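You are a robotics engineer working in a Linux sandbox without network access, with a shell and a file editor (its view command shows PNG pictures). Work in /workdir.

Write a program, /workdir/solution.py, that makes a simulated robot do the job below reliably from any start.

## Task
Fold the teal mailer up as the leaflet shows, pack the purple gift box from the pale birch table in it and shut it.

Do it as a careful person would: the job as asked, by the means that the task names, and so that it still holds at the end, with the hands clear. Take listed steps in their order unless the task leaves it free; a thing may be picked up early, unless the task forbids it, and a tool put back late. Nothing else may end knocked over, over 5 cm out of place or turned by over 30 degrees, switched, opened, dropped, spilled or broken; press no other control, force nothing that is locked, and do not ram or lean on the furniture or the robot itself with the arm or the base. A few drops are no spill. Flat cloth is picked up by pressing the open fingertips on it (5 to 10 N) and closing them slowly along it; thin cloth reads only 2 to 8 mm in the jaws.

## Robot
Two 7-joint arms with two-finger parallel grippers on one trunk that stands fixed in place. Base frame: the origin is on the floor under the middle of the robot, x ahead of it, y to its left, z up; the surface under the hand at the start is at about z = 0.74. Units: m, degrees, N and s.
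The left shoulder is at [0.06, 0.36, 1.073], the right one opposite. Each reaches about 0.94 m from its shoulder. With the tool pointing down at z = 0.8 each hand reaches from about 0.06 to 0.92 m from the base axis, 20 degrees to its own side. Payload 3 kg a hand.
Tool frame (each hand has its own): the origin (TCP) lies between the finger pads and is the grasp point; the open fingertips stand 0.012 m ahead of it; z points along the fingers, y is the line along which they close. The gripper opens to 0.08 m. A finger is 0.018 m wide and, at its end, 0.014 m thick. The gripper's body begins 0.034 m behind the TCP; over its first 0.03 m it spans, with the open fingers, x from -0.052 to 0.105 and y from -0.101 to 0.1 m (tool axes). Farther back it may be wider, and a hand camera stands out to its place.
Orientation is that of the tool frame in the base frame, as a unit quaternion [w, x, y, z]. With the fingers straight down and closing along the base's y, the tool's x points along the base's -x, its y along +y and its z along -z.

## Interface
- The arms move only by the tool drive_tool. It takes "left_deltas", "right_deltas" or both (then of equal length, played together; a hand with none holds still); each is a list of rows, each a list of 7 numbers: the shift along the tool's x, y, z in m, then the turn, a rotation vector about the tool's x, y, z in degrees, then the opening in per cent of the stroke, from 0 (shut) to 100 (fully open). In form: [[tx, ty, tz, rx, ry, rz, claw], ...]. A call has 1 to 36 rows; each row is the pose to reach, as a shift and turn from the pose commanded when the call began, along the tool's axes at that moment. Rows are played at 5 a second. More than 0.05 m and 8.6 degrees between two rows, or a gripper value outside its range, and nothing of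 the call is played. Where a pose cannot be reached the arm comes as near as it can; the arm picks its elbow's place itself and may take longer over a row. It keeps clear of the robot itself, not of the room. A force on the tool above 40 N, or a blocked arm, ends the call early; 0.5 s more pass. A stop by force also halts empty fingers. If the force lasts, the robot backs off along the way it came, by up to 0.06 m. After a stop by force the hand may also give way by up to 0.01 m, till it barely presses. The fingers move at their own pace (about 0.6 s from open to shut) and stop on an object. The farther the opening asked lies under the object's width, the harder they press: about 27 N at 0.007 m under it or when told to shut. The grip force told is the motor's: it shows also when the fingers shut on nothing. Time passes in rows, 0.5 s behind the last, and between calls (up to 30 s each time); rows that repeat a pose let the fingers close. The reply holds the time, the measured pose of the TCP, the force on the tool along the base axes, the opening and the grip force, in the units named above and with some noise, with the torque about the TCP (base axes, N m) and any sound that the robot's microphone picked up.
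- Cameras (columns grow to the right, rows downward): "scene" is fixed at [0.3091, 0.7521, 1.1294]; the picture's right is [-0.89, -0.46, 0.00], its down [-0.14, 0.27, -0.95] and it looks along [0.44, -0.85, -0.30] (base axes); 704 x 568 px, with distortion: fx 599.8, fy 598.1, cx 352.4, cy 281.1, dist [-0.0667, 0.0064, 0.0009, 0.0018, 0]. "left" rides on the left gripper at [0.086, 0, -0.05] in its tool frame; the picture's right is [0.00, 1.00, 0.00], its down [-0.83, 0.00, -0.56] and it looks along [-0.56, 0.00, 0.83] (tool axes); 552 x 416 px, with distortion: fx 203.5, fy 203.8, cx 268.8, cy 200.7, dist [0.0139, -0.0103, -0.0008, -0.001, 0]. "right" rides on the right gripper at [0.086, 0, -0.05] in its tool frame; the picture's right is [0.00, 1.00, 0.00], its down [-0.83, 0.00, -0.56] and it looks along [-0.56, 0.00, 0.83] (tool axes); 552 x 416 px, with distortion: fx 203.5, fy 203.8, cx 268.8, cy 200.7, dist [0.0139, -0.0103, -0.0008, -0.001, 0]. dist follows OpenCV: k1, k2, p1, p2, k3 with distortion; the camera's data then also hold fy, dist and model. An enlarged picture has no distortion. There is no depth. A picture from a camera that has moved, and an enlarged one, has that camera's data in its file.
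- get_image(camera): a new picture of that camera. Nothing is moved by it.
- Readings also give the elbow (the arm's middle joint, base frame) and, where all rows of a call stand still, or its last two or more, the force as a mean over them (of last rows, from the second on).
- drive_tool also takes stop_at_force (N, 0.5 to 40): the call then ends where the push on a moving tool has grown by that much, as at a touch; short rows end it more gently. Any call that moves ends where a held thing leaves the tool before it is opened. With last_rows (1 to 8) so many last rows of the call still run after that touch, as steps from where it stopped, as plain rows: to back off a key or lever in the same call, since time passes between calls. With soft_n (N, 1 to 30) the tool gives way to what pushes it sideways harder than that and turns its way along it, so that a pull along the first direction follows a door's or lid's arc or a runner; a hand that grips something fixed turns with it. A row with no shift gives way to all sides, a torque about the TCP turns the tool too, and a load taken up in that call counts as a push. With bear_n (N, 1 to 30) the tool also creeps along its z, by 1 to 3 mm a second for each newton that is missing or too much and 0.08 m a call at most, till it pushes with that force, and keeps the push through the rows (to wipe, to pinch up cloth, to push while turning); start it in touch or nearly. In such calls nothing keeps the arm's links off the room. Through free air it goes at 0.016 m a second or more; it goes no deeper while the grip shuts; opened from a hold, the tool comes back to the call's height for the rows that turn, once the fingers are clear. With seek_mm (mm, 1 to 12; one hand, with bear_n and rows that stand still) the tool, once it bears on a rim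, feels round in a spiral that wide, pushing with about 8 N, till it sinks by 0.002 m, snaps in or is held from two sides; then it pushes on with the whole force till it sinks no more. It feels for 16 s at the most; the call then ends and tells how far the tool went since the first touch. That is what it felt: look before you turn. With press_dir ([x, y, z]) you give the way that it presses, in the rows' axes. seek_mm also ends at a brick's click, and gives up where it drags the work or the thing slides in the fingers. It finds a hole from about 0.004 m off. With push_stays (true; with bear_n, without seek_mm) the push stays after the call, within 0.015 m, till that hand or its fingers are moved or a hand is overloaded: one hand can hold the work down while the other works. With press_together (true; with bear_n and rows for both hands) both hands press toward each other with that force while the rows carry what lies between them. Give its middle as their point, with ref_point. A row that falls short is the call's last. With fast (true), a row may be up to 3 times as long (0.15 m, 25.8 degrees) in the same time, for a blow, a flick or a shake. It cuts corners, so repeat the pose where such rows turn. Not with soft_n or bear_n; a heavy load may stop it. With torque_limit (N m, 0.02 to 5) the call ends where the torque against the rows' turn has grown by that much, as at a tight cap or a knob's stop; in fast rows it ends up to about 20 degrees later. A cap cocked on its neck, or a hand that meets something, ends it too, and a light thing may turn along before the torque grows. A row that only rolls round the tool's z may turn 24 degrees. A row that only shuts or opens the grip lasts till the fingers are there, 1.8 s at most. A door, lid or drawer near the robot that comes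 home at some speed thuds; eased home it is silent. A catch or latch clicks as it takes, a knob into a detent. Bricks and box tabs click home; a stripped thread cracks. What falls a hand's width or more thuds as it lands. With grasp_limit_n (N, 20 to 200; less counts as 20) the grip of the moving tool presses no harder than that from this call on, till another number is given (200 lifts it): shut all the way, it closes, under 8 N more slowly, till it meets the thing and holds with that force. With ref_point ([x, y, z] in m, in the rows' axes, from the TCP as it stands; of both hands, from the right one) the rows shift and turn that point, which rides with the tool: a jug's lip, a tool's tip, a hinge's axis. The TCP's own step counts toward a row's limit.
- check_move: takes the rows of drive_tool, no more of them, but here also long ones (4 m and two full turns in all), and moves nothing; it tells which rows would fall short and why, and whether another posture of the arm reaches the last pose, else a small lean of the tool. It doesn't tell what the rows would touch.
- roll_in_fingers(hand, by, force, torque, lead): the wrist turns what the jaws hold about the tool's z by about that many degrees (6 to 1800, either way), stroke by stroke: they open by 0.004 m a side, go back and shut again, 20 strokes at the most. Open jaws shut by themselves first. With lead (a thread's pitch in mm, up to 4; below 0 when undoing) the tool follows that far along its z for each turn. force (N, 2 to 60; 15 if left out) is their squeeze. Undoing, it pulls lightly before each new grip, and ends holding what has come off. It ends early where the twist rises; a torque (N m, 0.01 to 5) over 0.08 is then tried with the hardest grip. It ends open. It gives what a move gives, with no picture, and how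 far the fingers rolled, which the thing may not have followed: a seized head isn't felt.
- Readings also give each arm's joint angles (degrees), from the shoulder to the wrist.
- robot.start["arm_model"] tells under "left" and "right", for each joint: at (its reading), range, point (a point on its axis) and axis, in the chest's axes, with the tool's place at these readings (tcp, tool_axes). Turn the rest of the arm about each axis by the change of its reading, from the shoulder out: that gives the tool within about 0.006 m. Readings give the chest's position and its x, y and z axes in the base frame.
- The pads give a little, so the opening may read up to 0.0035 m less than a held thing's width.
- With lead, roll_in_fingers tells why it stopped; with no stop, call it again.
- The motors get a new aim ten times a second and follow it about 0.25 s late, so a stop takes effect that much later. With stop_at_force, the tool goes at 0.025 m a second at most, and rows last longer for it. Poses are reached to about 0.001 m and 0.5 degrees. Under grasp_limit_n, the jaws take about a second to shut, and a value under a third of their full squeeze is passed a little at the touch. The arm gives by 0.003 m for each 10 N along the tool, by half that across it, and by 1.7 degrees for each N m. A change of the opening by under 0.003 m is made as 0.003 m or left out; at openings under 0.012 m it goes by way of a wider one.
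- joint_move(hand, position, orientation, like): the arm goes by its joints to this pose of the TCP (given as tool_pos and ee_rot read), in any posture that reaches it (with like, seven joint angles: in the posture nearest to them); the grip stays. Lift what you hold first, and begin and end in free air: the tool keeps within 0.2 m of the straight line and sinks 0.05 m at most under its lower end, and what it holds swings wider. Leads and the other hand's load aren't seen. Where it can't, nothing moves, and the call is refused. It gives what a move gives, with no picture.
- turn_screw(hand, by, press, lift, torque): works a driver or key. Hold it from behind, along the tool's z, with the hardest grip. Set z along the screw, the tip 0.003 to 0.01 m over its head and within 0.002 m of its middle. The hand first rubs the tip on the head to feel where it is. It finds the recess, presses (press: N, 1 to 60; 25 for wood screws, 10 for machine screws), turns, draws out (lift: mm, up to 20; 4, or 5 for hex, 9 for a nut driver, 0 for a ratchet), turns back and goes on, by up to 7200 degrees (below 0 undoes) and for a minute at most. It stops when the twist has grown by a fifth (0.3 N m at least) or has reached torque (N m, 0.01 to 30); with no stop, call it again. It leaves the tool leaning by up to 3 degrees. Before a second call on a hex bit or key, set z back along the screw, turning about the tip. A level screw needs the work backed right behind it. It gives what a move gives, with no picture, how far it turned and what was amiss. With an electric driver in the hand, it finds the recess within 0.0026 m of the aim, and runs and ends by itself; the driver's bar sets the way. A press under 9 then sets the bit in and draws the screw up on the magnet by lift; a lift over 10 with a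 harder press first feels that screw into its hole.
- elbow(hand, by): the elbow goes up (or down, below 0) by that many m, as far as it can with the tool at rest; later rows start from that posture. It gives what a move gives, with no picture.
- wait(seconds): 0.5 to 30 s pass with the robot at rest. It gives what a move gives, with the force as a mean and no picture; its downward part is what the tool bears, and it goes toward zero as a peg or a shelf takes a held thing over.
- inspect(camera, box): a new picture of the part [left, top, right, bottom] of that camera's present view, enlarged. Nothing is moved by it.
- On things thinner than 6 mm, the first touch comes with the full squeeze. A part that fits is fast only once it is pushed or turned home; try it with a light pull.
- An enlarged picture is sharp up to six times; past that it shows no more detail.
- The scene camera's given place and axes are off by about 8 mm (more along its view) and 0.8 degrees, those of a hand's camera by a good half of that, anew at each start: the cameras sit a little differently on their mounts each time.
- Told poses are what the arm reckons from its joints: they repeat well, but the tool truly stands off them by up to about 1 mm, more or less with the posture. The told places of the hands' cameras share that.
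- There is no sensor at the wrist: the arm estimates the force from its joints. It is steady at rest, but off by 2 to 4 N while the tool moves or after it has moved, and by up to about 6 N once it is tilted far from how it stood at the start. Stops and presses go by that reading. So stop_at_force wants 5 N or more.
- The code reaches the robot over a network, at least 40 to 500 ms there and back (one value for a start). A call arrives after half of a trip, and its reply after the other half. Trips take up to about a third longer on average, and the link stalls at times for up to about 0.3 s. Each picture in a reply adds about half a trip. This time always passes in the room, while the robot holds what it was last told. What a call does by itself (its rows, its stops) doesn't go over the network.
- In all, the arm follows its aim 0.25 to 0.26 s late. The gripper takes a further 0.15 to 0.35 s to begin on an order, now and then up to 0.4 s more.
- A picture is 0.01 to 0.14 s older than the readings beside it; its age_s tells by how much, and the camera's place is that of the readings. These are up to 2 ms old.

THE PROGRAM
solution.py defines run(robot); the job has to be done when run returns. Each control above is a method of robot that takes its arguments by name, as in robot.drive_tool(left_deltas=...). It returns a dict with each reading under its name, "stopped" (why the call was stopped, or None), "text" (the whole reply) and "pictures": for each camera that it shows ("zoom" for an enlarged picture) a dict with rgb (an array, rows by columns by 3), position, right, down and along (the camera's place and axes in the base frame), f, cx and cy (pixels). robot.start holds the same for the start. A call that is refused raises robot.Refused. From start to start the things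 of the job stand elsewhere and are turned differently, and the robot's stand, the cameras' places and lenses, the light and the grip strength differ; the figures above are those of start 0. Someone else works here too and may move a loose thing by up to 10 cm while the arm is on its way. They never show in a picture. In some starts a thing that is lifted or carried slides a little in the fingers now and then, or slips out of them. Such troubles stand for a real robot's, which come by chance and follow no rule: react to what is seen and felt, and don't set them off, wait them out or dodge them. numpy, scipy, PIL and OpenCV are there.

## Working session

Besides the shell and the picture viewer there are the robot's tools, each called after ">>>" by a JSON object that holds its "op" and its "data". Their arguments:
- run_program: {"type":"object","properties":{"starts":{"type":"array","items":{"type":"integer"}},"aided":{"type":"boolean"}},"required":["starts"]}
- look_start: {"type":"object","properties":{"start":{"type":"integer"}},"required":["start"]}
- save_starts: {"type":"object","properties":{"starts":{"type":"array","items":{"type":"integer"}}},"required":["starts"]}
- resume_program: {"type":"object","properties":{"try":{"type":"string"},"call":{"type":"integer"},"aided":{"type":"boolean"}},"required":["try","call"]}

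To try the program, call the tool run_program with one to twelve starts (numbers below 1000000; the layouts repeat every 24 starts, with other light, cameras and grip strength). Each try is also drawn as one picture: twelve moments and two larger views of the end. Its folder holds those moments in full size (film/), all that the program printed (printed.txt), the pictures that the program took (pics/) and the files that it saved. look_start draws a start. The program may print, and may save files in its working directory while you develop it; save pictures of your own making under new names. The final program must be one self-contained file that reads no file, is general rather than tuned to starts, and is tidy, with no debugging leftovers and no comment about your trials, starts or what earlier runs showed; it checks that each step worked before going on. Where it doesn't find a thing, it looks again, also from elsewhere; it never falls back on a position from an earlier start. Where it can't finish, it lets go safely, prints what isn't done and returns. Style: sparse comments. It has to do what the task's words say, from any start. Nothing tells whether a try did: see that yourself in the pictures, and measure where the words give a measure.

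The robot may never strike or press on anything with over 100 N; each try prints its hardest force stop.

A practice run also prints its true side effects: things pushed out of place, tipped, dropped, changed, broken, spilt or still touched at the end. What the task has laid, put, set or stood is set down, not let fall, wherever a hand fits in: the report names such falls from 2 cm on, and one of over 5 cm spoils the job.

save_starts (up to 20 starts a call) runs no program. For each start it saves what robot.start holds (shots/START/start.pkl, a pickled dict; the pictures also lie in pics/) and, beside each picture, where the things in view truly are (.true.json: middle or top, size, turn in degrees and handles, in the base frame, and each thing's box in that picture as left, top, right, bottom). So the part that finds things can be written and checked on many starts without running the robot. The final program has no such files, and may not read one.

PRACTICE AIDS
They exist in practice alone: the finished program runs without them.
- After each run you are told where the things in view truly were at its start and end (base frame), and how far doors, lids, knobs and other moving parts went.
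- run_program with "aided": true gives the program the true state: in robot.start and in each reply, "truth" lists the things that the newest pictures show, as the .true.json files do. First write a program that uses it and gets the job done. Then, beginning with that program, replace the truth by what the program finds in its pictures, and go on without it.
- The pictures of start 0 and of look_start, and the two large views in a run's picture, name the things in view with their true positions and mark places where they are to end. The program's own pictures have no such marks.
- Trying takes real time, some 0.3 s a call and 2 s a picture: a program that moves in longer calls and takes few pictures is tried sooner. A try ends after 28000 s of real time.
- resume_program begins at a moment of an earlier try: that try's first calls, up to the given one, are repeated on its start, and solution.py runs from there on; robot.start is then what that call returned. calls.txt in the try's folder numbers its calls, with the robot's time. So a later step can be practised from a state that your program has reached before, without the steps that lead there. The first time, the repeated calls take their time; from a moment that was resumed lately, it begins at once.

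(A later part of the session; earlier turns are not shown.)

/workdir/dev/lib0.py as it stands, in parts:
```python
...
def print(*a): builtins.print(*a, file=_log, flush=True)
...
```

```bash
cd /workdir; for i in 16 17 18 19 20 21; do echo "#### e$i"; cat dev/e$i.py; done; cat dev/chk.py dev/geo.py dev/ikx.py | head -200; cat mk.sh; ls runs | tail -30
```

```text
#### e16
import pickle
def main(robot):
    b = Bot(robot); out = []
    c, M = where(b)
    R = rv([0, 0, 0]) @ frame([-0.56, 0, -0.83], [-1, 0, 0])
    b.go('right', (np.array([0.55, -0.35, 1.0]),))
    for P in ([0.62, 0.10, 0.74], [0.76, 0.08, 0.74]):
        R = frame([-0.4, 0, -1], [-1, 0, 0])
        p = np.array(P) + [-0.04, 0, 0.25] - R @ [0.086, 0, -0.05]
        try: b.go('left', (p, R, 100))
        except SystemError as e: say(e)
        pic = b.snap('left', 'full%d' % len(out)); out.append(dict(pic))
        for q in ([-0.13, -0.04], [-0.13, 0.06], [-0.07, 0.14], [-0.05, 0.21], [0, -0.06], [0, 0.05]):
            u, v = project(pic, c + M @ [*q, 0])
            if 70 < u < 480 and 55 < v < 360: out.append(dict(b.snap('left', 'z%d' % len(out), [u - 69, v - 52, u + 69, v + 52])))
    pickle.dump((out, c, M), open('o.pkl', 'wb'))
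#### e17
def main(robot):
    b = Bot(robot); xe = 0.48
    c, M = where(b); W = lambda x, y, z: c + M @ np.array([x, y, z])
    Rr = M @ frame([0, np.tan(np.radians(20)), -1], [0, -1, 0]); pr = press_pose(W(0.03, -0.02, 0.002), Rr, 0.05)
    o = W(-0.05, 0.051, 0.001); u = M @ [0, 1, 0]
    at = lambda A, lean, r: push_pose(o, u, A, lean, 0.181, r)
    p, R, g = at(0, 25, 0)
    b.both([(p + u * 0.02 + Z * 0.08, R, 0), (p + u * 0.02 - Z * 0.004,)], [(pr + Z * 0.09, Rr, 62), (pr + Z * 0.004,)])
    b.both([(p + u * 0.002 - Z * 0.004,)], [(pr - Z * 0.006,)], v=0.0025)
    b.play({'left': [at(a, 25, 0) for a in np.linspace(0, 15, 6)] + [at(a, 25, 0.173) for a in np.linspace(20, 86, 14)]}); say(86, b.F('left'), *allang(b))
    b.play({'left': [at(a, 25, 0.173) for a in np.linspace(80, 35, 6)]}); say('free', *allang(b))
    R = frame(-Z - u * np.tan(np.radians(45)), u)
    arc = lambda A, r: o + r * (u * cosd(A) + Z * sind(A)) + 0.001 * (u * sind(A) - Z * cosd(A))
    blk = lambda A: edge_pose(R, (-0.052, 0, -0.046), arc(A, 0.108)); tip = lambda A: edge_pose(R, (-0.009, 0, 0.012), arc(A, 0.036))
    b.go('left', (b.cmd['left'][0] + u * 0.05,), (blk(40)[0] + u * 0.09, R), (blk(40)[0] + u * 0.03, R))
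    b.go('left', blk(40), v=0.008)
    b.play({'left': [blk(a) for a in np.linspace(40, 80, 12)]}); say(80, b.F('left'), *allang(b))
    prev = 82
    for A in (100, 120, 130, 140, 146, 152):
        b.play({'left': [tip(a) for a in np.linspace(prev, A, int((A - prev) / 4) + 2)]}); prev = A
        say(A, b.F('left'), b.F('right'), *allang(b))
        if np.linalg.norm(b.F('left')) > 22: break
    look(b, 'c0', W(0, 0, 0.04), 130)
    b.play({'left': [tip(a) for a in np.arange(prev, 65, -10)]})
    b.go('left', (b.cmd['left'][0] + u * 0.08 + Z * 0.02,), (b.cmd['left'][0] + u * 0.22 + Z * 0.12, RH['left']))
    b.go('right', (b.cmd['right'][0] + Z * 0.03,), (b.cmd['right'][0] + Z * 0.08 - u * 0.02,), (b.cmd['right'][0] + Z * 0.15 - u * 0.15,))
    say(*allang(b)); look(b, 'c1', W(0, 0, 0.04), 130)
#### e18
def main(robot):
    b = Bot(robot); xe = 0.48
    c, M = where(b); park(b)
    carry(b, c, M, (0.62, 0.06), -90, via=(0.60, 0.03))
    park(b, ['left']); c, M = where(b); say(c, yaw_of(M), *allang(b))
    for sx in (1, -1):
        a, p = hold_flap(b, c, M, -sx); b.go(HAND[-sx], *a); b.go(HAND[-sx], *p, v=0.002)
        for sy in (-1, 1): fold_ear(b, c, M, sx, sy, 84 if sy < 0 else 80)
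        b.go(HAND[-sx], (b.cmd[HAND[-sx]][0] + Z * 0.06,))
        say(*allang(b))
    park(b); look(b, 'c1', c + Z * 0.04, 130)
#### e19
def main(robot):
    b = Bot(robot); xe = 0.48
    c, M = where(b); park(b)
    carry(b, c, M, (0.56, 0.06), -90, via=(0.60, 0.03))
    park(b, ['left']); c, M = where(b)
    for sx in (1, -1):
        a, p = hold_flap(b, c, M, -sx); b.go(HAND[-sx], *a); b.go(HAND[-sx], *p, v=0.002)
        for sy in (-1, 1): fold_ear(b, c, M, sx, sy, 86 if sy < 0 else 82)
        b.go(HAND[-sx], (b.cmd[HAND[-sx]][0] + Z * 0.06,))
        say(*allang(b))
    park(b); c, M = where(b); carry(b, c, M, (xe + 0.05, 0.06), -115); park(b); say(*allang(b))
    look(b, 'c1', c + Z * 0.04, 130); c, M = where(b); say('MARK', b.last['time_s'])
    a, p = hold_flap(b, c, M, -1); b.go('left', *a); b.go('left', *p, v=0.002)
    fold_side(b, c, M, 1)
    b.go('right', (None, None, 40), *[(None,)] * 4, (b.cmd['right'][0] + Z * 0.06,)); park(b); say(*allang(b)); look(b, 's3', c + Z * 0.04, 100)
#### e20
def main(robot):
    b = Bot(robot); xe = table_edge(robot)
    b.both([(np.array([0.6, 0.25, 0.9]), RH['left'], 0)], [(np.array([0.6, -0.15, 0.9]), RH['right'], 0)])
    elbows(b)
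    place(b, (xe + 0.025, 0.08), 0)
    b.both([(np.array([0.55, 0.3, 0.9]),)], [(np.array([0.55, -0.15, 0.9]),)])
    elbows(b)
    c, M = where(b); fold_front(b, c, M, (145, 155, 162))
    c, M = where(b); fold_back(b, c, M); say(b.last['left_elbow'], b.last['right_elbow'])
#### e21
import pickle
def main(robot):
    b = Bot(robot); rng = np.random.default_rng(1); data = []
    def ori(s):
        yaw = rng.choice([0, 0, 90, 90, rng.uniform(-20, 120)]) * -s
        l = rv([0, 0, rng.uniform(0, 90) * -s]) @ [-1, 0, 0] if rng.random() < 0.4 else np.array([0, s, 0])
        return rv(np.cross(Z, l) * rng.choice([0, 10, 20, 30, 40])) @ rv([0, 0, yaw]) @ DOWN
    def rec(kind): data.append((kind, {k: v for k, v in b.last.items() if k != 'pictures'}))
    for i in range(170):
        x = rng.uniform(0.5, 0.72); y = rng.uniform(-0.08, 0.1); z = 0.88
        dz = rng.choice([0, 0, 0.03, -0.03, 0.1, -0.1]); dx = rng.uniform(-0.1, 0.1)
        pl = np.array([x + dx / 2, y, z + max(dz, 0)]); pr = np.array([x - dx / 2, y, z + max(-dz, 0)]); Y = np.array([0, 1., 0])
        try:
            b.both([(b.cmd['left'][0] * [1, 0, 1] + Y * 0.27,), (pl + Y * 0.22, ori(1), 0)], [(b.cmd['right'][0] * [1, 0, 1] - Y * 0.27,), (pr - Y * 0.22, ori(-1), 0)], v=0.049, w=8.5); rec('free')
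            b.both([(pl + Y * 0.13,)], [(pr - Y * 0.13,)]); rec('free')
            for k in range(12, -8, -2):
                b.both([(pl + Y * 0.01 * k,)], [(pr - Y * 0.01 * k,)], v=0.01); rec('free')
        except SystemError as e: rec(str(e))
        pickle.dump(data, open('d.pkl', 'wb'))
import sys; sys.path.insert(0,'/workdir/dev')
from geo import *
sind=lambda a:np.sin(np.radians(a)); cosd=lambda a:np.cos(np.radians(a))
Z=np.array([0,0,1.]); WIDE=[-83,51,98,137,-57,68,50]; HAND={1:'right',-1:'left'}
def leaning(l, lean):
    l = unit(l); return frame(-Z * cosd(lean) - l * sind(lean), l)
def track(h,poses,q=WIDE):
    p0=np.array([0.52,0.28 if h=='left' else -0.28,0.97]);R0=frame([0,0,-1],[-1,0,0]); out=[]
    for p,R,*w in [(np.array([*poses[0][0][:2],0.97]),poses[0][1])]+list(poses):
        d=Rot.from_matrix(R0.T@R).as_rotvec()
        for t in np.linspace(0,1,8): q,e,m=ik(h,p0+(p-p0)*t,R0@Rot.from_rotvec(t*d).as_matrix(),q,it=14)
        p0,R0=p,R
        W={k:v@R.T+p for k,v in hand(w[0] if w else 0).items()}; W.update(links(h,q)); out.append((W,(q.round().astype(int),round(e,4),round(m))))
    return out[1:]
import numpy as np, cv2, pickle, itertools
from scipy.spatial.transform import Rotation as Rot
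from scipy.spatial import ConvexHull
np.set_printoptions(precision=4, suppress=True, linewidth=200)
def rv(v): return Rot.from_rotvec(np.radians(v)).as_matrix()
def unit(v): v=np.asarray(v,float); return v/np.linalg.norm(v)
def frame(z,x):
    z=unit(z); x=np.asarray(x,float); x=unit(x-z*(x@z)); return np.column_stack([x,np.cross(z,x),z])
def q2R(q): return Rot.from_quat([q[1], q[2], q[3], q[0]]).as_matrix()
def box(x,y,z): return np.array(list(itertools.product(x,y,z)),float)
def cyl(a,b,r,n=12):
    a=np.array(a,float);b=np.array(b,float); d=unit(b-a); F=frame(d,[0.3,0.5,0.81]); t=np.arange(n)*2*np.pi/n
    ring=r*(np.outer(np.cos(t),F[:,0])+np.outer(np.sin(t),F[:,1])); return np.vstack([a+ring,b+ring])
CAMR=np.array([[0,1,0],[-0.83,0,-0.56],[-0.56,0,0.83]]).T
def hand(w):
    P={}
    for s,n in((1,'f+'),(-1,'f-')):
        o=w/2
        P[n+'tip']=box((-0.009,0.009),(s*o,s*(o+0.0135)),(0.012,-0.006))
        P[n]=np.vstack([box((-0.009,0.009),(s*(o+0.006),s*(o+0.0135)),(-0.005,)),box((-0.0105,0.0105),(s*(o+0.012),s*(o+0.026)),(-0.024,)),box((-0.0105,0.0105),(s*(o+0.004),s*(o+0.026)),(-0.036,))])
    P['body']=np.vstack([box((-0.016,0.016),(-0.098,0.098),(-0.034,)),box((-0.02,0.02),(-0.102,0.102),(-0.045,)),box((-0.027,0.027),(-0.102,0.102),(-0.085,)),box((-0.031,0.031),(-0.09,0.09),(-0.105,))])
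    P['blk']=box((-0.052,-0.025),(-0.02,0.02),(-0.046,-0.09))
    P['cam']=box((-0.0125,0.0125),(-0.0125,0.0125),(-0.027,-0.002))@CAMR.T+[0.086,0,-0.05]
    P['stalk']=cyl([0.03,0,-0.1],[0.09,0,-0.062],0.006,6)
    P['pilot']=box((-0.04,0.04),(-0.09,-0.03),(-0.105,-0.145))
    P['cable']=box((-0.015,0.015),(0.03,0.102),(-0.1,-0.127))
    P['l7']=cyl([0,0,-0.1],[0,0,-0.16],0.045)
    return P
AM=pickle.load(open('/workdir/shots/0/start.pkl','rb'))['arm_model']
CH=np.array([0,0,1.0731])
def fk(h,q):
    m=AM[h]; R=np.eye(3); t=np.zeros(3); pts=[];axs=[];Ts=[]
    for i in range(7):
        a=R@unit(m['axis'][i]); p=R@np.array(m['point'][i])+t
        pts.append(p+CH); axs.append(a)
        Q=Rot.from_rotvec(a*np.radians(q[i]-m['at'][i])).as_matrix()
        R=Q@R; t=Q@(t-p)+p
    Rt=Rot.from_matrix(np.array(m['tool_axes']).T).as_matrix()
    return R@np.array(m['tcp'])+t+CH, R@Rt, np.array(pts), np.array(axs)
def ik(h,p,R,q0=None,it=100):
    m=AM[h]; q=np.array(m['at'] if q0 is None else q0,float); rg=np.array(m['range']); mid=rg.mean(1); half=(rg[:,1]-rg[:,0])/2
    for k in range(it):
        pp,RR,pts,axs=fk(h,q)
        e=np.r_[p-pp,0.3*Rot.from_matrix(R@RR.T).as_rotvec()]
        J=np.vstack([np.cross(axs,pp-pts).T,0.3*axs.T])
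        n=np.linalg.norm(e)
        if n>0.1:e*=0.1/n
        Ji=J.T@np.linalg.inv(J@J.T+1e-4*np.eye(6))
        u=(q-mid)/half
        dq=Ji@e+(np.eye(7)-Ji@J)@(-0.15*u**5-0.02*np.radians(q-m['at'])*[0,0,1,0,0,0,0])*(k<it-10)
        q=np.clip(q+np.degrees(dq),rg[:,0],rg[:,1])
        if n<2e-4 and np.abs(dq).max()<2e-3:break
    return q,n,np.min(np.minimum(q-rg[:,0],rg[:,1]-q))
def links(h,q):
    p,R,pts,axs=fk(h,q); P={}
    w=pts[5]; f=p-R[:,2]*0.207; a6=axs[5]
    P['l6']=np.vstack([cyl(f+R[:,2]*0.05,f-R[:,2]*0.075,0.046),cyl(w-a6*0.05,w+a6*0.05,0.05)])
    d=unit(w-pts[3]); sg=1
    P['l5']=np.vstack([cyl(w,w+sg*a6*0.125,0.05),cyl(w-d*0.2,w-d*0.2+sg*a6*0.08,0.04)])
    P['l5b']=cyl(w-d*0.15,pts[3],0.06)
    u=R@unit([1,-1,0])
    return P
def proj(p,P):
    d=np.asarray(P)-p['position']; w=d@p['along']; x=(d@p['right'])/w; y=(d@p['down'])/w
    k1,k2,p1,p2,k3=p.get('dist',np.zeros(5)); r2=x*x+y*y; f=1+k1*r2+k2*r2*r2
    return np.stack([(x*f+2*p1*x*y+p2*(r2+2*x*x))*p['f']+p['cx'],(y*f+p1*(r2+2*y*y)+2*p2*x*y)*p.get('fy',p['f'])+p['cy']],-1)

from scipy.optimize import nnls
def dist(A,B):
    ca,cb=A.mean(0),B.mean(0)
    g=np.linalg.norm(ca-cb)-np.linalg.norm(A-ca,axis=1).max()-np.linalg.norm(B-cb,axis=1).max()
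    if g>0.04: return g
    W=30.0; na,nb=len(A),len(B)
    Mx=np.vstack([np.hstack([(A-ca).T,-(B-ca).T]),W*np.r_[np.ones(na),np.zeros(nb)],W*np.r_[np.zeros(na),np.ones(nb)]])
    x,r=nnls(Mx,np.array([0,0,0,W,W]),maxiter=2000); return np.linalg.norm(Mx[:3]@x)
def world(h,p,R,w=0.0,arm=True,q0=None):
    P={k:v@R.T+p for k,v in hand(w).items()}; info=None
    if arm:
        q,e,mg=ik(h,p,R,q0); P.update(links(h,q)); info=(q.round(0),round(e,4),round(mg))
    return P,info
def closest(A,B,n=3):
    return [(round(1000*d,1),a,b) for d,a,b in sorted((dist(A[a],B[b]),a,b) for a in A for b in B)[:n]]
def low(A,n=3): return sorted((round(float(v[:,2].min()-0.74)*1000,1),k) for k,v in A.items() if not k.startswith('f'))[:n]
import sys; sys.path.insert(0,'/workdir/dev')
from geo import *
Z=np.array([0,0,1.])
def sind(a): return np.sin(np.radians(a))
def cosd(a): return np.cos(np.radians(a))
def leaning(l, lean):
    l = unit(l); return frame(-Z * cosd(lean) - l * sind(lean), l)
def rod(a,t):
    K=np.zeros(a.shape[:-1]+(3,3)); K[...,0,1]=-a[...,2];K[...,0,2]=a[...,1];K[...,1,0]=a[...,2];K[...,1,2]=-a[...,0];K[...,2,0]=-a[...,1];K[...,2,1]=a[...,0]
    return np.eye(3)+np.sin(t)[...,None,None]*K+(1-np.cos(t))[...,None,None]*K@K
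def fkb(h,Q):
    m=AM[h]; n=len(Q); R=np.tile(np.eye(3),(n,1,1)); t=np.zeros((n,3)); pts=[];axs=[]
    for i in range(7):
        a=R@unit(m['axis'][i]); p=R@np.array(m['point'][i])+t; pts.append(p+CH); axs.append(a)
        G=rod(a,np.radians(Q[:,i]-m['at'][i])); R=G@R; t=np.einsum('nij,nj->ni',G,t-p)+p
    Rt=Rot.from_matrix(np.array(m['tool_axes']).T).as_matrix()
    return R@np.array(m['tcp'])+t+CH, R@Rt, np.stack(pts,1), np.stack(axs,1)
def sols(h,p,R,n=600,seed=0):
    rg=np.array(AM[h]['range']); Q=np.random.default_rng(seed).uniform(rg[:,0],rg[:,1],(n,7)); Q[:,1]=abs(Q[:,1]); Q[:,0]*=0.6; Q[:,2]*=0.7
    for k in range(45):
        pp,RR,pts,axs=fkb(h,Q); e=np.c_[p-pp,0.3*Rot.from_matrix(R@RR.transpose(0,2,1)).as_rotvec()]
        J=np.concatenate([np.cross(axs,pp[:,None]-pts),0.3*axs],2).transpose(0,2,1); nn=np.linalg.norm(e,axis=1)
        e*=np.minimum(1,0.15/np.maximum(nn,1e-9))[:,None]
        dq=J.transpose(0,2,1)@np.linalg.solve(J@J.transpose(0,2,1)+1e-4*np.eye(6),e[...,None])
        Q=np.clip(Q+np.degrees(dq[...,0]),rg[:,0],rg[:,1])
    ok=(nn<5e-4)&(abs(Q[:,0])<120)&(abs(Q[:,2])<130); Q=Q[ok]; E=pts[ok,3]; mg=np.minimum(Q-rg[:,0],rg[:,1]-Q).min(1)
    return Q,E,mg
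def show(h,p,R,k=6,sep=35):
    Q,E,mg=sols(h,np.asarray(p,float),R); keep=[]
    for i in np.argsort(-mg):
        if all(np.abs(Q[i]-Q[j]).max()>sep for j in keep): keep.append(i)
    for i in keep[:k]: print('  ',round(mg[i]),Q[i].round(0).astype(int),E[i].round(2))
#!/bin/sh
cd /workdir; cat dev/lib0.py dev/lib1.py dev/lib2.py dev/lib3.py dev/lib4.py dev/$1.py > solution.py
029_start0
030_start20
030_start23
030_start6
031_start8
032_start23
032_start6
033_start0
034_start0
035_start0
036_start0
037_start0
038_start0
039_start0
040_start0
041_start0
042_start0
043_start0
044_start0
045_start0
046_start0
047_start0
048_start0
049_start0
050_start0
051_start0
052_start0
053_start0
054_start0
055_start0
```

View /workdir/start0/pics/000_scene.png

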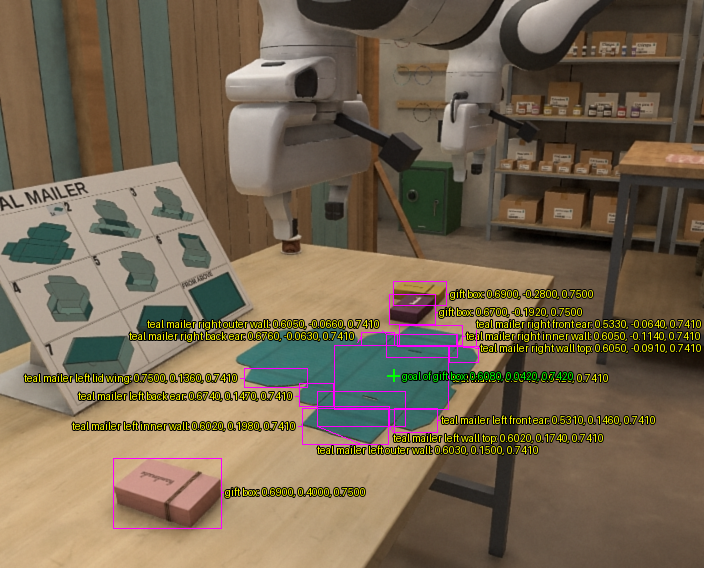

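```bash
cd /workdir; for r in 033 034 035 036 037 038 039 040; do echo "== $r"; cat runs/${r}_start0/printed.txt | cut -c1-200 | head -40; done
```

```text
== 033
touch [-1.3  1.   6.4] bw=71 fw=84 lbe=78 lfe=71 l=-24 rbe=79 rfe=74 tf=1 ([0.529, 0.061, 0.741], -115.0, 0)
held [-1.3  2.3 14.1] bw=89 fw=92 lbe=78 lfe=77 llw=-10 l=-40 rbe=79 rfe=74 ([0.529, 0.061, 0.741], -115.0, 0)
 30 [-1.4 -1.4 -2.2] bw=89 fw=91 lbe=80 lfe=80 llw=-11 low=3 rbe=79 rfe=74 riw=14 row=7 rwt=21 ([0.529, 0.06, 0.745], -115.0, 3)
 90 [ 0.  -2.1 -1.1] fw=90 lbe=83 lfe=84 llw=-10 low=4 rbe=79 rfe=75 riw=8 row=7 rwt=78 ([0.529, 0.059, 0.746], -115.0, 4)
 r74 [-0.4 -0.4 -0.2] fw=92 lbe=79 lfe=80 llw=-10 low=2 rbe=79 rfe=75 rwt=44 ([0.529, 0.059, 0.743], -115.0, 1)
 r140 [-3.1 -0.6 20.2] bw=91 fw=92 lbe=78 lfe=79 llw=-10 rbe=79 rfe=77 rwt=44 ([0.529, 0.059, 0.741], -115.0, 0)
ABORT stopped in row 8 (right hand): the force on the tool passed its limit at 46 N (the readings are from after the stop); the commanded pose is now the measured one
== 034
pinch 0.0019
bw=71 fw=84 lbe=79 lfe=71 l=-24 rbe=79 rfe=74 ([0.507, 0.06, 0.741], -90.0, 0)
ABORT right hand out of reach, approached as far as the arm can: row 16 (row 16: joint 5, 7 at its end (1 is at the shoulder); short by 0.037 m and 0.0 degrees)
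== 035
bw=71 fw=84 lbe=79 lfe=71 l=-24 rbe=79 rfe=74 ([0.507, 0.06, 0.741], -90.0, 0)
 45 [ 0.8 -1.1 -1.8] bw=71 fw=82 lbe=79 lfe=71 l=-24 rbe=79 rfe=75 riw=8 row=37 rwt=8 ([0.507, 0.06, 0.741], -90.0, 0)
ABORT right hand out of reach, approached as far as the arm can: row 12 (row 12: the arm would meet the other arm; short by 0.005 m and 0.0 degrees)
== 036
bw=71 fw=84 lbe=79 lfe=71 l=-24 rbe=79 rfe=74 ([0.507, 0.06, 0.741], -90.0, 0)
 45 [-1.  -1.6 -2.4] bw=71 fw=82 lbe=79 lfe=71 l=-24 rbe=79 rfe=75 riw=8 row=36 rwt=8 ([0.507, 0.06, 0.741], -90.0, 0)
 96 [-0.2 -1.7 -1.9] bw=71 fw=79 lbe=79 lfe=71 l=-24 rbe=89 rfe=89 riw=6 row=89 rwt=7 ([0.507, 0.06, 0.741], -90.0, 0)
 free bw=71 fw=79 lbe=79 lfe=71 l=-24 rbe=79 rfe=81 riw=1 row=46 rwt=1 ([0.507, 0.06, 0.741], -90.0, 0)
held [-0.6  2.4 11.7] bw=87 fw=90 lbe=81 lfe=81 llw=-10 l=-39 rfe=86 riw=1 rwt=1 tf=1 ([0.506, 0.06, 0.741], -90.0, 0)
MARK 276.6
 90 [-0.3 -1.7 -0.2] fw=90 lbe=82 lfe=84 llw=-9 rbe=89 rfe=89 riw=3 row=87 rwt=4 ([0.506, 0.06, 0.741], -90.0, 0)
 r74 [-0.3  0.2  1.8] fw=90 lbe=82 lfe=85 llw=-9 rbe=90 rfe=90 riw=13 row=90 rwt=60 ([0.506, 0.06, 0.741], -90.0, 0)
 r110 [0.4 0.  1.7] bw=88 fw=90 lbe=82 lfe=86 llw=-9 rbe=90 rfe=90 riw=10 row=90 rwt=96 ([0.506, 0.06, 0.741], -91.0, 0)
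 r140 [-0.3  0.2  3. ] bw=88 fw=90 lbe=82 lfe=86 llw=-9 rbe=90 rfe=90 riw=35 row=90 rwt=103 ([0.506, 0.06, 0.741], -91.0, 0)
 shut 0.0118 [-0.2  4.9 15.8] bw=89 fw=89 lbe=83 lfe=87 llw=-10 rbe=90 rfe=90 riw=86 row=90 rwt=82 ([0.507, 0.061, 0.741], -91.0, 0)
lbe=79 lfe=82 rbe=80 riw=55 row=52 rwt=58 ([0.506, 0.062, 0.741], -91.0, 0)
== 037
a 0.0218 3.9 [2.1 2.4 4.7] [0.1 0.6 1.8] bw=88 fw=90 lbe=82 lfe=86 llw=-9 low=2 l=-41 rbe=90 rfe=90 riw=56 row=90 rwt=103 ([0.506, 0.06, 0.741], -91.0, 0)
b 0.017 10.8 [-1.6 -0.5 15.5] [0.3 1.  5.3] bw=88 fw=89 lbe=82 lfe=86 llw=-9 low=1 l=-41 rbe=90 rfe=90 riw=85 row=91 rwt=82 ([0.506, 0.06, 0.741], -91.0, 0)
c 0.0085 26.9 [-2.4 -2.8 13.8] [ 0.6 -0.4  5. ] bw=89 fw=89 lbe=82 lfe=89 llw=-9 l=-40 rbe=90 rfe=90 riw=102 row=91 rwt=78 ([0.507, 0.061, 0.741], -91.0, 0)
-5 0.007 23.7 [1.4 1.3 9.1] [0.7 0.6 3.7] bw=89 fw=89 lbe=82 lfe=89 llw=-9 l=-40 rbe=90 rfe=90 riw=103 row=90 rwt=78 ([0.507, 0.061, 0.741], -91.0, 0)
0 0.0063 22.5 [1.9 0.1 9.3] [0.6 0.2 3.5] bw=89 fw=89 lbe=82 lfe=89 llw=-9 l=-40 rbe=90 rfe=90 riw=103 row=90 rwt=78 ([0.507, 0.061, 0.741], -91.0, 0)
5 0.007 24.2 [2.2 3.1 8.9] [0.5 0.2 3.3] bw=89 fw=89 lbe=83 lfe=89 llw=-9 rbe=89 rfe=89 riw=103 row=90 rwt=77 ([0.507, 0.061, 0.741], -91.0, 0)
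10 0.0085 26.6 [0.2 2.9 7.9] [0.5 0.  3.1] bw=89 fw=89 lbe=83 lfe=89 llw=-9 rbe=89 rfe=89 riw=104 row=90 rwt=76 ([0.507, 0.061, 0.741], -91.0, 0)
15 0.01 27.1 [ 0.2 -0.3  7.7] [ 0.7 -0.3  2.7] bw=89 fw=89 lbe=83 lfe=90 llw=-9 rbe=89 rfe=89 riw=106 row=90 rwt=74 ([0.507, 0.061, 0.741], -91.0, 0)
   > heard: click
back 0.0067 22.9 [2.4 0.7 6.3] [0.6 0.3 2.9] bw=89 fw=89 lbe=83 lfe=90 llw=-9 l=-40 rbe=90 rfe=90 riw=90 row=90 rwt=91 ([0.507, 0.061, 0.741], -91.0, 0)
open 0.0126 0.0 [ 0.8 -0.3 -0.1] [0.3 0.3 3. ] bw=89 fw=89 lbe=83 lfe=90 llw=-9 l=-40 rbe=89 rfe=89 riw=89 row=89 rwt=90 ([0.507, 0.06, 0.741], -91.0, 0)
== 038
bw=89 fw=89 lbe=79 lfe=82 llw=-1 l=-28 tf=1 ([0.511, 0.06, 0.741], -93.0, 0)
ABORT stopped in row 21 (left hand): the force on the tool passed its limit at 40 N (the readings are from after the stop); the commanded pose is now the measured one
== 039
pinch 0.0019
bw=89 fw=90 lbe=79 lfe=82 llw=-1 l=-28 tf=1 ([0.516, 0.06, 0.741], -82.0, 0)
 free bw=88 fw=89 lbe=84 lfe=85 liw=1 low=42 lwt=1 l=-28 rbe=89 rfe=89 riw=89 row=89 rwt=90 ([0.516, 0.061, 0.741], -82.0, 0)
held [ 0.4  0.6 11. ]
r140 0.03 [ 0.  -0.3 -0.4] bw=88 fw=89 lbe=90 lfe=90 liw=34 low=91 lwt=104 rbe=89 rfe=89 riw=89 row=89 rwt=90 ([0.516, 0.061, 0.741], -82.0, 0)
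shut 0.0085 [-1.3 -0.3  8.2] bw=88 fw=89 lbe=90 lfe=90 liw=105 llw=-1 low=91 lwt=76 rbe=90 rfe=90 riw=89 row=90 rwt=90 ([0.516, 0.06, 0.741], -82.0, 0)
   > heard: click
rock 0.007 [ 1.  -1.2  4.8] bw=88 fw=89 lbe=90 lfe=90 liw=92 llw=-1 low=90 lwt=88 rbe=90 rfe=90 riw=89 row=90 rwt=90 ([0.516, 0.06, 0.741], -82.0, 0)
bw=89 fw=89 lbe=89 lfe=89 liw=92 llw=-1 low=89 lwt=87 l=-28 rwt=90 tf=1 ([0.516, 0.06, 0.741], -82.0, 0)
== 040
pinch 0.0019
bw=89 fw=90 lbe=89 lfe=89 liw=92 llw=-1 low=89 lwt=87 l=-28 rwt=90 tf=1 ([0.558, 0.06, 0.741], -90.0, 0)
30 0.0241 [ 1.9 -0.2 -2.2] bw=90 fw=90 lbe=89 lfe=89 liw=92 llw=-1 low=89 lwt=87 l=-20 rbe=89 rfe=89 riw=89 rlw=4 row=89 rwt=90 tf=1 ([0.557, 0.068, 0.741], -91.0, 0)
90 0.0241 [ 0.5 -4.6 -2.2] bw=91 fw=90 lfe=89 liw=92 llw=-1 low=89 lwt=87 l=-8 rbe=89 riw=89 rlw=37 row=89 rwt=90 ([0.557, 0.068, 0.741], -91.0, 0)
150 0.0163 [-1.  -2.6 -1.2] bw=90 fw=90 lfe=89 liw=92 low=89 lwt=87 l=-29 rbe=89 riw=89 rlw=127 row=89 rwt=90 tf=1 ([0.558, 0.07, 0.741], -89.0, 0)
shut 0.003 [ 0.1 -4.9 -1. ] bw=90 fw=90 lfe=89 liw=92 low=89 lwt=87 l=-28 rbe=89 riw=89 rlw=172 row=89 rwt=90 tf=1 ([0.558, 0.07, 0.741], -89.0, 0)
free bw=91 fw=90 lfe=89 liw=92 llw=-1 low=89 lwt=87 l=-26 rbe=89 riw=89 rlw=97 row=89 rwt=90 ([0.557, 0.069, 0.741], -90.0, 0)
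30 0.0237 [ 1.3  2.5 -1.5] bw=91 fw=90 lbe=89 liw=92 llw=4 low=89 lwt=87 l=-18 rbe=89 rfe=89 riw=89 rlw=97 row=89 rwt=90 ([0.556, 0.063, 0.741], -89.0, 0)
90 0.0237 [-0.4  2.7 -1.7] bw=91 fw=90 liw=92 llw=72 low=89 lwt=87 l=-17 rbe=89 rfe=89 riw=89 rlw=97 row=89 rwt=90 ([0.556, 0.063, 0.741], -89.0, 0)
150 0.0163 [ 0.7  3.8 -0.4] bw=90 fw=90 liw=92 llw=140 low=89 lwt=87 l=-28 rbe=89 rfe=89 riw=89 row=89 rwt=90 tf=1 ([0.556, 0.062, 0.741], -89.0, 0)
shut 0.0041 [0.9 1.6 1.8] bw=90 fw=90 liw=92 llw=172 low=89 lwt=87 l=-27 rbe=89 rfe=89 riw=89 row=89 rwt=90 tf=1 ([0.556, 0.062, 0.741], -89.0, 0)
free bw=90 fw=90 liw=92 llw=96 low=89 lwt=87 l=-26 rbe=89 rfe=89 riw=89 rlw=97 row=89 rwt=90 ([0.556, 0.063, 0.741], -89.0, 0)
```

```bash
cd /workdir; for r in 050 054 055; do echo "== $r"; cat runs/${r}_start0/printed.txt | cut -c1-200 | head -50; done; ls runs/055_start0 runs/055_start0/pics | head -40; python3 - <<'E'
import pickle,json
s=pickle.load(open('shots/0/start.pkl','rb'))
print(s.keys()); print({k:(v if k!='rgb' else v.shape) for k,v in s['pictures']['left'].items()})
print(open('shots/0/pics/000_left.true.json').read()[:1500])
E
```

```text
== 050
pinch 0.0019 0.0019 l=-25 tf=1 ([0.557, 0.06, 0.744], -90.0, 3)
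turned [-0.1  0.4  5.3] [1.6 0.6 3.5] llw=52 l=-27 rlw=52 tf=1 ([0.559, 0.061, 0.742], -90.0, 1)
free llw=25 l=-26 rlw=25 tf=1 ([0.559, 0.06, 0.741], -90.0, 0)
55 0.034 [ 1.3 -2.3 -2.4] llw=25 l=-28 rlw=52 tf=1 ([0.559, 0.06, 0.741], -90.0, 0)
90 0.034 [-0.4 -2.9 -2.1] llw=25 l=-27 rlw=88 tf=1 ([0.559, 0.06, 0.741], -90.0, 0)
150 0.0163 [-0.1 -3.4 -1.5] llw=25 l=-28 rlw=148 tf=1 ([0.559, 0.06, 0.741], -90.0, 0)
shut 0.0048 [-0.9 -2.4 -1.8] llw=25 l=-27 rlw=172 tf=1 ([0.559, 0.06, 0.741], -90.0, 0)
55 0.034 [0.1 3.6 0.4] llw=54 l=-28 rlw=95 tf=1 ([0.559, 0.06, 0.741], -91.0, 0)
90 0.0337 [1.1 3.8 0.3] llw=89 l=-27 tf=1 ([0.559, 0.06, 0.741], -91.0, 0)
150 0.0155 [0.  4.4 0.1] llw=150 l=-29 rlw=95 tf=1 ([0.559, 0.06, 0.741], -91.0, 0)
shut 0.0048 [-1.9  3.5 -0.3] llw=172 l=-27 rlw=95 tf=1 ([0.559, 0.06, 0.741], -91.0, 0)
up [2.3 0.6 2.4] llw=172 l=-2 rlw=95 tf=1 ([0.563, 0.056, 0.742], -88.0, 0)
at 0.034 [-0.6  0.1 -0.7] llw=172 l=-2 rlw=95 tf=1 ([0.563, 0.056, 0.742], -88.0, 0)
fw 0.0333 [ 4.5 -1.3  1. ] l=1 rlw=95 tf=59 ([0.564, 0.056, 0.742], -89.0, 1)
90 0.0337 [ 0.8 -0.4  3.5] rlw=95 tf=92 ([0.565, 0.057, 0.741], -88.0, 0)
150 0.0189 [ 2.8 -0.2  4.8] rlw=95 tf=146 ([0.565, 0.056, 0.741], -87.0, 0)
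shut 0.0144 [-2.8 -3.2  3.7] rlw=95 tf=157 ([0.566, 0.056, 0.741], -87.0, 0)
free rlw=95 tf=89 ([0.564, 0.056, 0.741], -87.0, 0)
free bw=91 fw=90 lfe=89 liw=92 llw=104 low=89 lwt=87 l=-9 rlw=95 row=89 rwt=90 tf=89 ([0.561, 0.058, 0.741], -86.0, 0)
== 054
[0.726, -0.194, 0.75]
[0.729, -0.194, 0.75]
grip 0.05 15.9
held [ 0.5 -0.7 19. ]
llw=104 l=-9 rlw=95 tf=88 ([0.558, 0.054, 0.741], -88.0, 0)
front 0.05 [ 0.6 -0.4  0.3] [-1.1  0.1 20.4] llw=103 l=-11 rlw=96 tf=88 ([0.558, 0.054, 0.741], -88.0, 0)
mid 0.05 [-1.1 -0.5 -0.5] [ 0.1 -0.6 19.6] llw=103 l=-24 rlw=96 tf=86 ([0.558, 0.054, 0.741], -88.0, 0)
over 0.05 [-1.1 -0.8 -0.6] [-0.4 -0.3 19.6] llw=103 l=-37 rlw=96 tf=67 ([0.559, 0.054, 0.741], -88.0, 0)
0.03 0.05 [-0.1  0.9  2.5] [-0.3 -0.1 19.7] llw=103 l=-40 rlw=96 tf=70 ([0.559, 0.054, 0.741], -88.0, 0)
0.012 0.05 [-0.4 -0.4  3.5] [-0.1  0.1 19.5] llw=103 l=-52 rlw=96 tf=70 ([0.559, 0.054, 0.741], -87.0, 0)
0.006 0.05 [0.  0.1 3. ] [-0.2  0.2 19.5] llw=103 l=-57 ([0.559, 0.054, 0.741], -87.0, 0)
0.003 0.05 [0.4 0.1 3.5] [-0.4  0.2 19.4] llw=103 l=-60 ([0.559, 0.054, 0.741], -87.0, 0)
0.001 0.05 [ 0.3 -0.5  3.8] [-0.2  0.1 19.5] llw=103 l=-62 ([0.559, 0.054, 0.741], -87.0, 0)
open 0.0548 [ 0.3 -0.3  3.1] [-0.3  0.2 19.2] llw=103 l=-62 rlw=96 ([0.559, 0.054, 0.741], -87.0, 0)
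out 0.0548 [ 1.4 -0.2 -1. ] [-0.1 -0.2 19.4] llw=103 l=-35 tf=70 ([0.559, 0.054, 0.741], -87.0, 0)
{'name': 'gift box', 'centre': [0.558, 0.054, 0.752], 'size': [0.089, 0.051, 0.021], 'yaw': -88.0, 'tilt': 0, 'foot_top_z': [0.742, 0.763]}
fw=90 lbe=89 lfe=89 liw=92 llw=103 low=89 lwt=87 l=-35 rlw=96 rwt=90 tf=70 ([0.559, 0.054, 0.741], -87.0, 0)
== 055
held [-1.9  2.2 11.4]
held 0.0548 [-0.4  0.7  0.2] [-1.9  2.2 11.4] llw=103 l=-35 rlw=96 tf=70 ([0.559, 0.054, 0.741], -87.0, 0) False
at 0.0747 [0.5 0.1 0.7] [-0.7  1.9  9.5] llw=103 l=-35 rlw=96 tf=74 ([0.559, 0.054, 0.741], -87.0, 0) False
0 0.0751 [1.9 0.3 0.3] [-0.7  2.   9. ] llw=103 l=-2 rlw=96 tf=74 ([0.559, 0.054, 0.741], -87.0, 0) False
30 0.0751 [ 2.2 -1.5  1.7] [-0.4  2.2  8.3] llw=103 l=26 rlw=95 tf=74 ([0.559, 0.054, 0.741], -87.0, 0) False
60 0.0747 [ 1.4 -0.6  1.7] [-1.   2.2  8.1] llw=103 l=56 rlw=95 tf=74 ([0.559, 0.054, 0.741], -88.0, 0) False
near 0.05 [-1.  -1.   1.3] [-0.7  1.5  6.3] llw=103 l=53 rlw=95 tf=81 ([0.553, 0.051, 0.741], -92.0, 0) False
tucked 0.0337 [ 0.7 -0.7  2. ] [0.2 2.8 5.4] llw=103 l=60 rlw=95 tf=110 ([0.56, 0.052, 0.741], -87.0, 0) False
in 0.0318 [0.2 0.1 2.8] [-0.2  3.1  5.1] llw=103 l=70 rlw=95 tf=111 ([0.56, 0.052, 0.741], -87.0, 0) False
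open 0.0603 [ 2.  -0.2  0.7] [-0.2  2.4  3.3] llw=103 l=76 rlw=95 tf=100 ([0.556, 0.05, 0.741], -90.0, 0) False
85 0.0603 [ 0.9 -0.4  2.6] [-0.2  2.5  3.2] llw=103 l=82 rlw=95 tf=97 ([0.556, 0.05, 0.741], -90.0, 0) False
88 0.0603 [-0.1  0.3  2.6] [-0.4  2.6  3.2] llw=103 l=86 rlw=95 tf=95 ([0.556, 0.05, 0.741], -90.0, 0) False
90 0.0603 [0.8 0.3 2.8] [0.  2.5 2.8] llw=103 l=88 rlw=95 tf=92 ([0.556, 0.05, 0.741], -90.0, 0) False
92 0.0603 [1.1 0.5 2. ] [-0.1  2.7  3.1] l=91 rlw=95 tf=89 ([0.556, 0.05, 0.741], -90.0, 0) False
94 0.0599 [ 0.6 -1.2  4.7] [0.  2.6 2.9] l=91 rlw=95 tf=88 ([0.556, 0.05, 0.741], -90.0, 0) False
bw=91 fw=89 lfe=89 liw=92 llw=103 low=89 lwt=87 l=91 rfe=89 riw=89 row=89 rwt=90 tf=88 ([0.556, 0.049, 0.741], -90.0, 0)
runs/055_start0:
c0.png
c1.png
c2.png
calls.txt
film
film.png
log.txt
pics
printed.txt
solution.py
x.png

runs/055_start0/pics:
512_right.json
512_right.png
513_scene.json
513_scene.png
514_scene.json
514_scene.png
515_right.json
515_right.png
516_left.json
516_left.png
519_scene.json
519_scene.png
520_right.json
520_right.png
521_left.json
521_left.png
523_scene.json
523_scene.png
524_right.json
524_right.png
525_left.json
525_left.png
527_scene.json
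527_scene.png
528_right.json
528_right.png
dict_keys(['stopped', 'text', 'time_s', 'left_tool_pos', 'left_ee_rot', 'left_wrist_force', 'left_moment', 'left_width', 'left_finger_force', 'left_joint angles', 'left_elbow', 'right_tool_pos', 'right_ee_rot', 'right_wrist_force', 'right_moment', 'right_width', 'right_finger_force', 'right_joint angles', 'right_elbow', 'chest position', 'chest axes', 'pictures', 'arm_model'])
{'position': array([0.5169, 0.256 , 1.0582]), 'right': array([-2.e-04,  1.e+00, -8.e-04]), 'down': array([8.273e-01, 6.000e-04, 5.618e-01]), 'along': array([ 5.618e-01, -5.000e-04, -8.273e-01]), 'f': 203.5, 'cx': 268.8, 'cy': 200.7, 'fy': 203.8, 'dist': array([ 0.0139, -0.0103, -0.0008, -0.001 ,  0.    ]), 'model': 'radial', 'age_s': 0.044, 'rgb': (416, 552, 3)}
{"time_s": 0.0, "things": [{"name": "teal mailer", "centre": [0.604, 0.042, 0.741], "size": [0.171, 0.102, 0.002], "yaw": -89.0, "tilt": 0, "foot_top_z": [0.74, 0.742], "box": [54, 93, 194, 166]}, {"name": "gift box", "centre": [0.67, -0.192, 0.75], "size": [0.089, 0.051, 0.021], "yaw": -89.0, "tilt": 0, "foot_top_z": [0.74, 0.761], "box": [-37, 158, 44, 192]}, {"name": "teal mailer inside", "top": [0.608, 0.042, 0.742], "size": [0.132, 0.076], "yaw": -89.0}, {"name": "gift box", "centre": [0.69, -0.28, 0.75], "size": [0.089, 0.051, 0.021], "yaw": 3.0, "tilt": 0, "foot_top_z": [0.74, 0.761], "box": [-47, 159, 3, 211]}, {"name": "teal mailer left inner wall", "centre": [0.602, 0.198, 0.741], "handles": [[0.602, 0.211, 0.741]], "moves": "turns", "axis": [1.0, 0.01, 0.0], "pivot": [0.602, 0.176, 0.741], "now": 0.0, "shut_open": [90.0, 0.0], "box": [213, 95, 249, 162]}, {"name": "teal mailer left wall top", "centre": [0.602, 0.174, 0.741], "moves": "turns", "axis": [1.0, 0.01, 0.0], "pivot": [0.602, 0.171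, 0.741], "now": 0.0, "shut_open": [90.0, 0.0], "box": [210, 95, 223, 163]}, {"name": "teal mailer right inner wall", "centre": [0.605, -0.114, 0.741], "handles": [[0.605, -0.128, 0.741]], "moves": "turns", "axis": [-1.0, -0.01, 0.0], "pivot": [0.605, -0.093, 0.741], "now": 0.0, "shut_open": [90.0, 0.0], "box": [-6, 99, 61, 164]}, {"name": "teal mailer left outer wall", "centre": [0.603, 0.15, 0.741], "moves": "turns", "axis": [1.0, 0.01, 0.0], "pivot": [0.603, 0.127, 0.741], "no
```

```bash
cd /workdir; for r in 029_start0 030_start20 030_start23 030_start6 032_start23 032_start6; do echo "== $r"; cat runs/${r}/printed.txt | cut -c1-200 | head -30; done; sed -n '/^def main/,$p' runs/032_start6/solution.py | tail -12
```

```text
== 029_start0
pinch 0.0019
 top bw=76 fw=82 lfe=-8 rfe=154
 top bw=74 fw=81 lfe=-8 rbe=151 rfe=81
fw=81 lfe=-8 rbe=79 rfe=74 ([0.559, 0.061, 0.741], -90.0, 0)
 top bw=74 fw=80 lbe=2 lfe=155 rbe=79 rfe=74
 top bw=74 fw=79 lbe=151 lfe=82 rbe=79 rfe=74
fw=79 lbe=79 lfe=71 rbe=79 rfe=74 ([0.559, 0.061, 0.741], -90.0, 0)
pinch 0.0019
fw=84 lbe=79 lfe=71 rbe=79 ([0.528, 0.061, 0.741], -115.0, 0)
MARK 219.8
 30 [ 0.5 -2.4 -0.8] bw=71 fw=84 lbe=79 lfe=71 low=2 rbe=79 rfe=74 riw=11 row=16 rwt=12 ([0.529, 0.061, 0.743], -115.0, 2)
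 90 [-0.9 -2.  -0.1] fw=79 lbe=79 lfe=71 low=1 rbe=86 rfe=88 riw=7 row=82 rwt=8 ([0.529, 0.061, 0.743], -115.0, 1)
 r74 [ 0.9 -0.8  2.3] bw=71 fw=78 lbe=79 lfe=71 rbe=101 rfe=97 riw=13 row=92 rwt=54 ([0.529, 0.061, 0.741], -115.0, 0)
 r140 [-4.2 -1.9 31. ] bw=71 fw=76 lbe=79 lfe=71 rbe=93 rfe=95 riw=112 row=92 rwt=19 ([0.529, 0.061, 0.741], -115.0, 0)
 shut 0.0159 [ 3.7  5.1 17.8] bw=73 fw=78 lbe=79 lfe=71 rbe=90 rfe=90 riw=119 row=90 rwt=40 ([0.529, 0.06, 0.741], -115.0, 0)
fw=78 lbe=79 lfe=71 rbe=79 riw=68 rwt=28 ([0.514, 0.068, 0.741], -115.0, 0)
== 030_start20
0.48
  place [0.676 0.162] -62.0
stop left hand out of reach, approached as far as the arm can: row 8 (row 8: the arm is stretched; short by 0.014 m and 0.0 degrees)
  place [0.676 0.162] -62.0
stop left hand out of reach, approached as far as the arm can: row 1 (row 1: the arm is stretched; short by 0.012 m and 0.0 degrees)
  place [0.676 0.162] -62.0
stop left hand out of reach, approached as far as the arm can: row 1 (row 1: the arm is stretched; short by 0.022 m and 0.0 degrees)
  place [0.676 0.162] -62.0
stop left hand out of reach, approached as far as the arm can: row 1 (row 1: the arm is stretched; short by 0.011 m and 0.0 degrees)
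  place [0.676 0.162] -62.0
stop left hand out of reach, approached as far as the arm can: row 1 (row 1: the arm is stretched; short by 0.01 m and 0.0 degrees)
  place [0.676 0.162] -62.0
stop left hand out of reach, approached as far as the arm can: row 1 (row 1: the arm is stretched; short by 0.011 m and 0.0 degrees)
  place [0.676 0.162] -62.0
stop left hand out of reach, approached as far as the arm can: row 1 (row 1: the arm is stretched; short by 0.012 m and 0.0 degrees)
  place [0.676 0.162] -62.0
stop left hand out of reach, approached as far as the arm can: row 1 (row 1: the arm is stretched; short by 0.032 m and 0.0 degrees)
ABORT left hand out of reach, approached as far as the arm can: row 1 (row 1: the arm is stretched; short by 0.021 m and 0.0 degrees)
== 030_start23
0.48
  place [0.681 0.177] 11.0
  place [0.588 0.126] 0.0
  place [0.504 0.08 ] 0.0
ABORT right hand out of reach, approached as far as the arm can: row 19 (row 19: the arm would meet the other arm; short by 0.004 m and 0.0 degrees)
== 030_start6
0.48
  place [0.649 0.255] 0.0
  place [0.589 0.182] 0.0
  place [0.529 0.108] 0.0
  place [0.504 0.078] 0.0
ABORT right hand out of reach, approached as far as the arm can: row 20 (row 20: the arm would meet the other arm; short by 0.004 m and 0.0 degrees)
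== 032_start23
elbows [0.1758, 0.0948, 1.224] [0.3, -0.528, 1.218]
  place [0.681 0.177] 11.0
  place [0.587 0.128] 0.0
  place [0.504 0.08 ] 0.0
elbows [0.156, 0.086, 1.223] [0.279, -0.5471, 1.227]
ABORT right hand out of reach, approached as far as the arm can: row 13 (row 13: the arm would meet the other arm; short by 0.004 m and 0.0 degrees)
== 032_start6
elbows [0.252, 0.581, 1.2181] [0.2981, -0.5211, 1.2289]
  place [0.649 0.255] 0.0
  place [0.588 0.181] 0.0
  place [0.527 0.107] -1.0
  place [0.503 0.077] 0.0
elbows [0.193, 0.6147, 1.227] [0.2798, -0.5532, 1.218]
145 [ 0.3 -3.2  4. ] fw=142 lfe=-8 rfe=-8 -> fw=75
155 [ 0.  -6.2 10.1] fw=150 lfe=-27 rfe=-27 -> fw=82 lfe=-10 rfe=-10
162 [-2.2 -7.5 11.9] fw=156 lfe=-51 rfe=-51 -> fw=88 lfe=-27 rfe=-27
150 [-4.  12.8 14.3] [ 2.5 -1.6 12.1] bw=141 fw=88 lbe=-6 lfe=-27 l=-53 rbe=-6 rfe=-27
156 [-4.9 12.9 18.6] [ 2.9 -2.1 12. ] bw=147 fw=88 lbe=-21 lfe=-27 l=-62 rbe=-21 rfe=-27
162 [-5.1 13.2 23.4] [ 1.8 -3.3 12.2] bw=156 fw=88 lbe=-48 lfe=-27 l=-74 rbe=-48 rfe=-27
bw=83 fw=88 lfe=-27 l=-32 rfe=-27 tf=1 ([0.504, 0.077, 0.741], 0.0, 0)
[0.067, 0.6311, 1.255] [0.2988, -0.5549, 1.179]
def main(robot):
    b = Bot(robot); xe = table_edge(robot)
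    b.both([(np.array([0.6, 0.25, 0.9]), RH['left'], 0)], [(np.array([0.6, -0.15, 0.9]), RH['right'], 0)])
    elbows(b)
    place(b, (xe + 0.025, 0.08), 0)
    b.both([(np.array([0.55, 0.3, 0.9]),)], [(np.array([0.55, -0.15, 0.9]),)])
    elbows(b)
    c, M = where(b); fold_front(b, c, M, (145, 155, 162))
    c, M = where(b); fold_back(b, c, M); say(b.last['left_elbow'], b.last['right_elbow'])
```

```bash
cd /workdir; python3 - <<'E'
import json,glob
for s in range(24):
    th={}
    for cam in ('scene','left','right'):
        for t in json.load(open(f'shots/{s}/pics/000_{cam}.true.json'))['things']:
            if t['name']=='teal mailer': th['m']=(t['centre'][:2],t['yaw'])
            if t['name']=='gift box':
                k='y' if t['yaw']==3 else 'p' if t['yaw']==5 else 'G'; th[k]=(t['centre'][:2],t['yaw'])
    print(s,th.get('m'),'G',th.get('G'),'y',th.get('y',[0])[0],'p',th.get('p',[0])[0])
E
```

```text
0 ([0.604, 0.042], -89.0) G ([0.67, -0.192], -89.0) y [0.69, -0.28] p [0.69, 0.4]
1 ([0.751, 0.249], 45.0) G ([0.746, -0.054], -58.0) y [0.79, -0.18] p [0.79, 0.5]
2 ([0.643, 0.185], -90.0) G ([0.714, -0.098], -50.0) y 0 p [0.69, 0.45]
3 ([0.704, 0.171], 41.0) G ([0.688, -0.11], 160.0) y [0.74, -0.28] p [0.74, 0.4]
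4 ([0.682, 0.096], -35.0) G ([0.699, -0.107], -55.0) y [0.69, -0.28] p [0.69, 0.4]
5 ([0.633, 0.043], -97.0) G ([0.748, -0.186], 98.0) y [0.69, -0.33] p [0.69, 0.35]
6 ([0.649, 0.255], 0.0) G ([0.568, -0.061], -17.0) y [0.69, -0.13] p [0.69, 0.55]
7 ([0.675, 0.104], -57.0) G ([0.599, -0.23], -176.0) y [0.74, -0.33] p [0.74, 0.35]
8 ([0.774, 0.164], 63.0) G ([0.809, -0.132], -174.0) y [0.84, -0.23] p 0
9 ([0.706, 0.19], 34.0) G ([0.635, -0.076], -76.0) y [0.74, -0.18] p 0
10 ([0.663, 0.238], -52.0) G ([0.815, -0.001], -89.0) y [0.74, -0.18] p 0
11 ([0.676, -0.016], 173.0) G ([0.64, -0.297], 82.0) y [0.74, -0.33] p [0.74, 0.35]
12 ([0.652, 0.009], -89.0) G ([0.713, -0.206], -157.0) y [0.69, -0.33] p [0.69, 0.35]
13 ([0.673, -0.001], -23.0) G ([0.664, -0.166], 49.0) y [0.74, -0.33] p [0.74, 0.35]
14 ([0.682, 0.134], 4.0) G ([0.723, -0.081], -123.0) y [0.74, -0.23] p [0.74, 0.45]
15 ([0.675, 0.209], -24.0) G ([0.691, -0.023], 144.0) y [0.74, -0.13] p 0
16 ([0.648, 0.067], -47.0) G ([0.767, -0.185], -88.0) y [0.74, -0.28] p 0
17 ([0.65, 0.157], -63.0) G ([0.627, -0.122], 35.0) y [0.69, -0.28] p [0.69, 0.4]
18 ([0.673, 0.277], -119.0) G ([0.692, -0.066], -36.0) y [0.69, -0.18] p [0.69, 0.5]
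19 ([0.615, 0.209], -94.0) G ([0.604, -0.027], 128.0) y [0.69, -0.18] p [0.69, 0.5]
20 ([0.676, 0.162], -62.0) G ([0.573, -0.083], -140.0) y [0.69, -0.23] p [0.69, 0.45]
21 ([0.624, 0.11], 129.0) G ([0.685, -0.158], -94.0) y [0.69, -0.28] p 0
22 ([0.719, 0.241], -174.0) G ([0.712, -0.061], 170.0) y [0.79, -0.18] p [0.79, 0.5]
23 ([0.681, 0.177], 11.0) G ([0.609, -0.098], 49.0) y [0.69, -0.23] p [0.69, 0.45]
```

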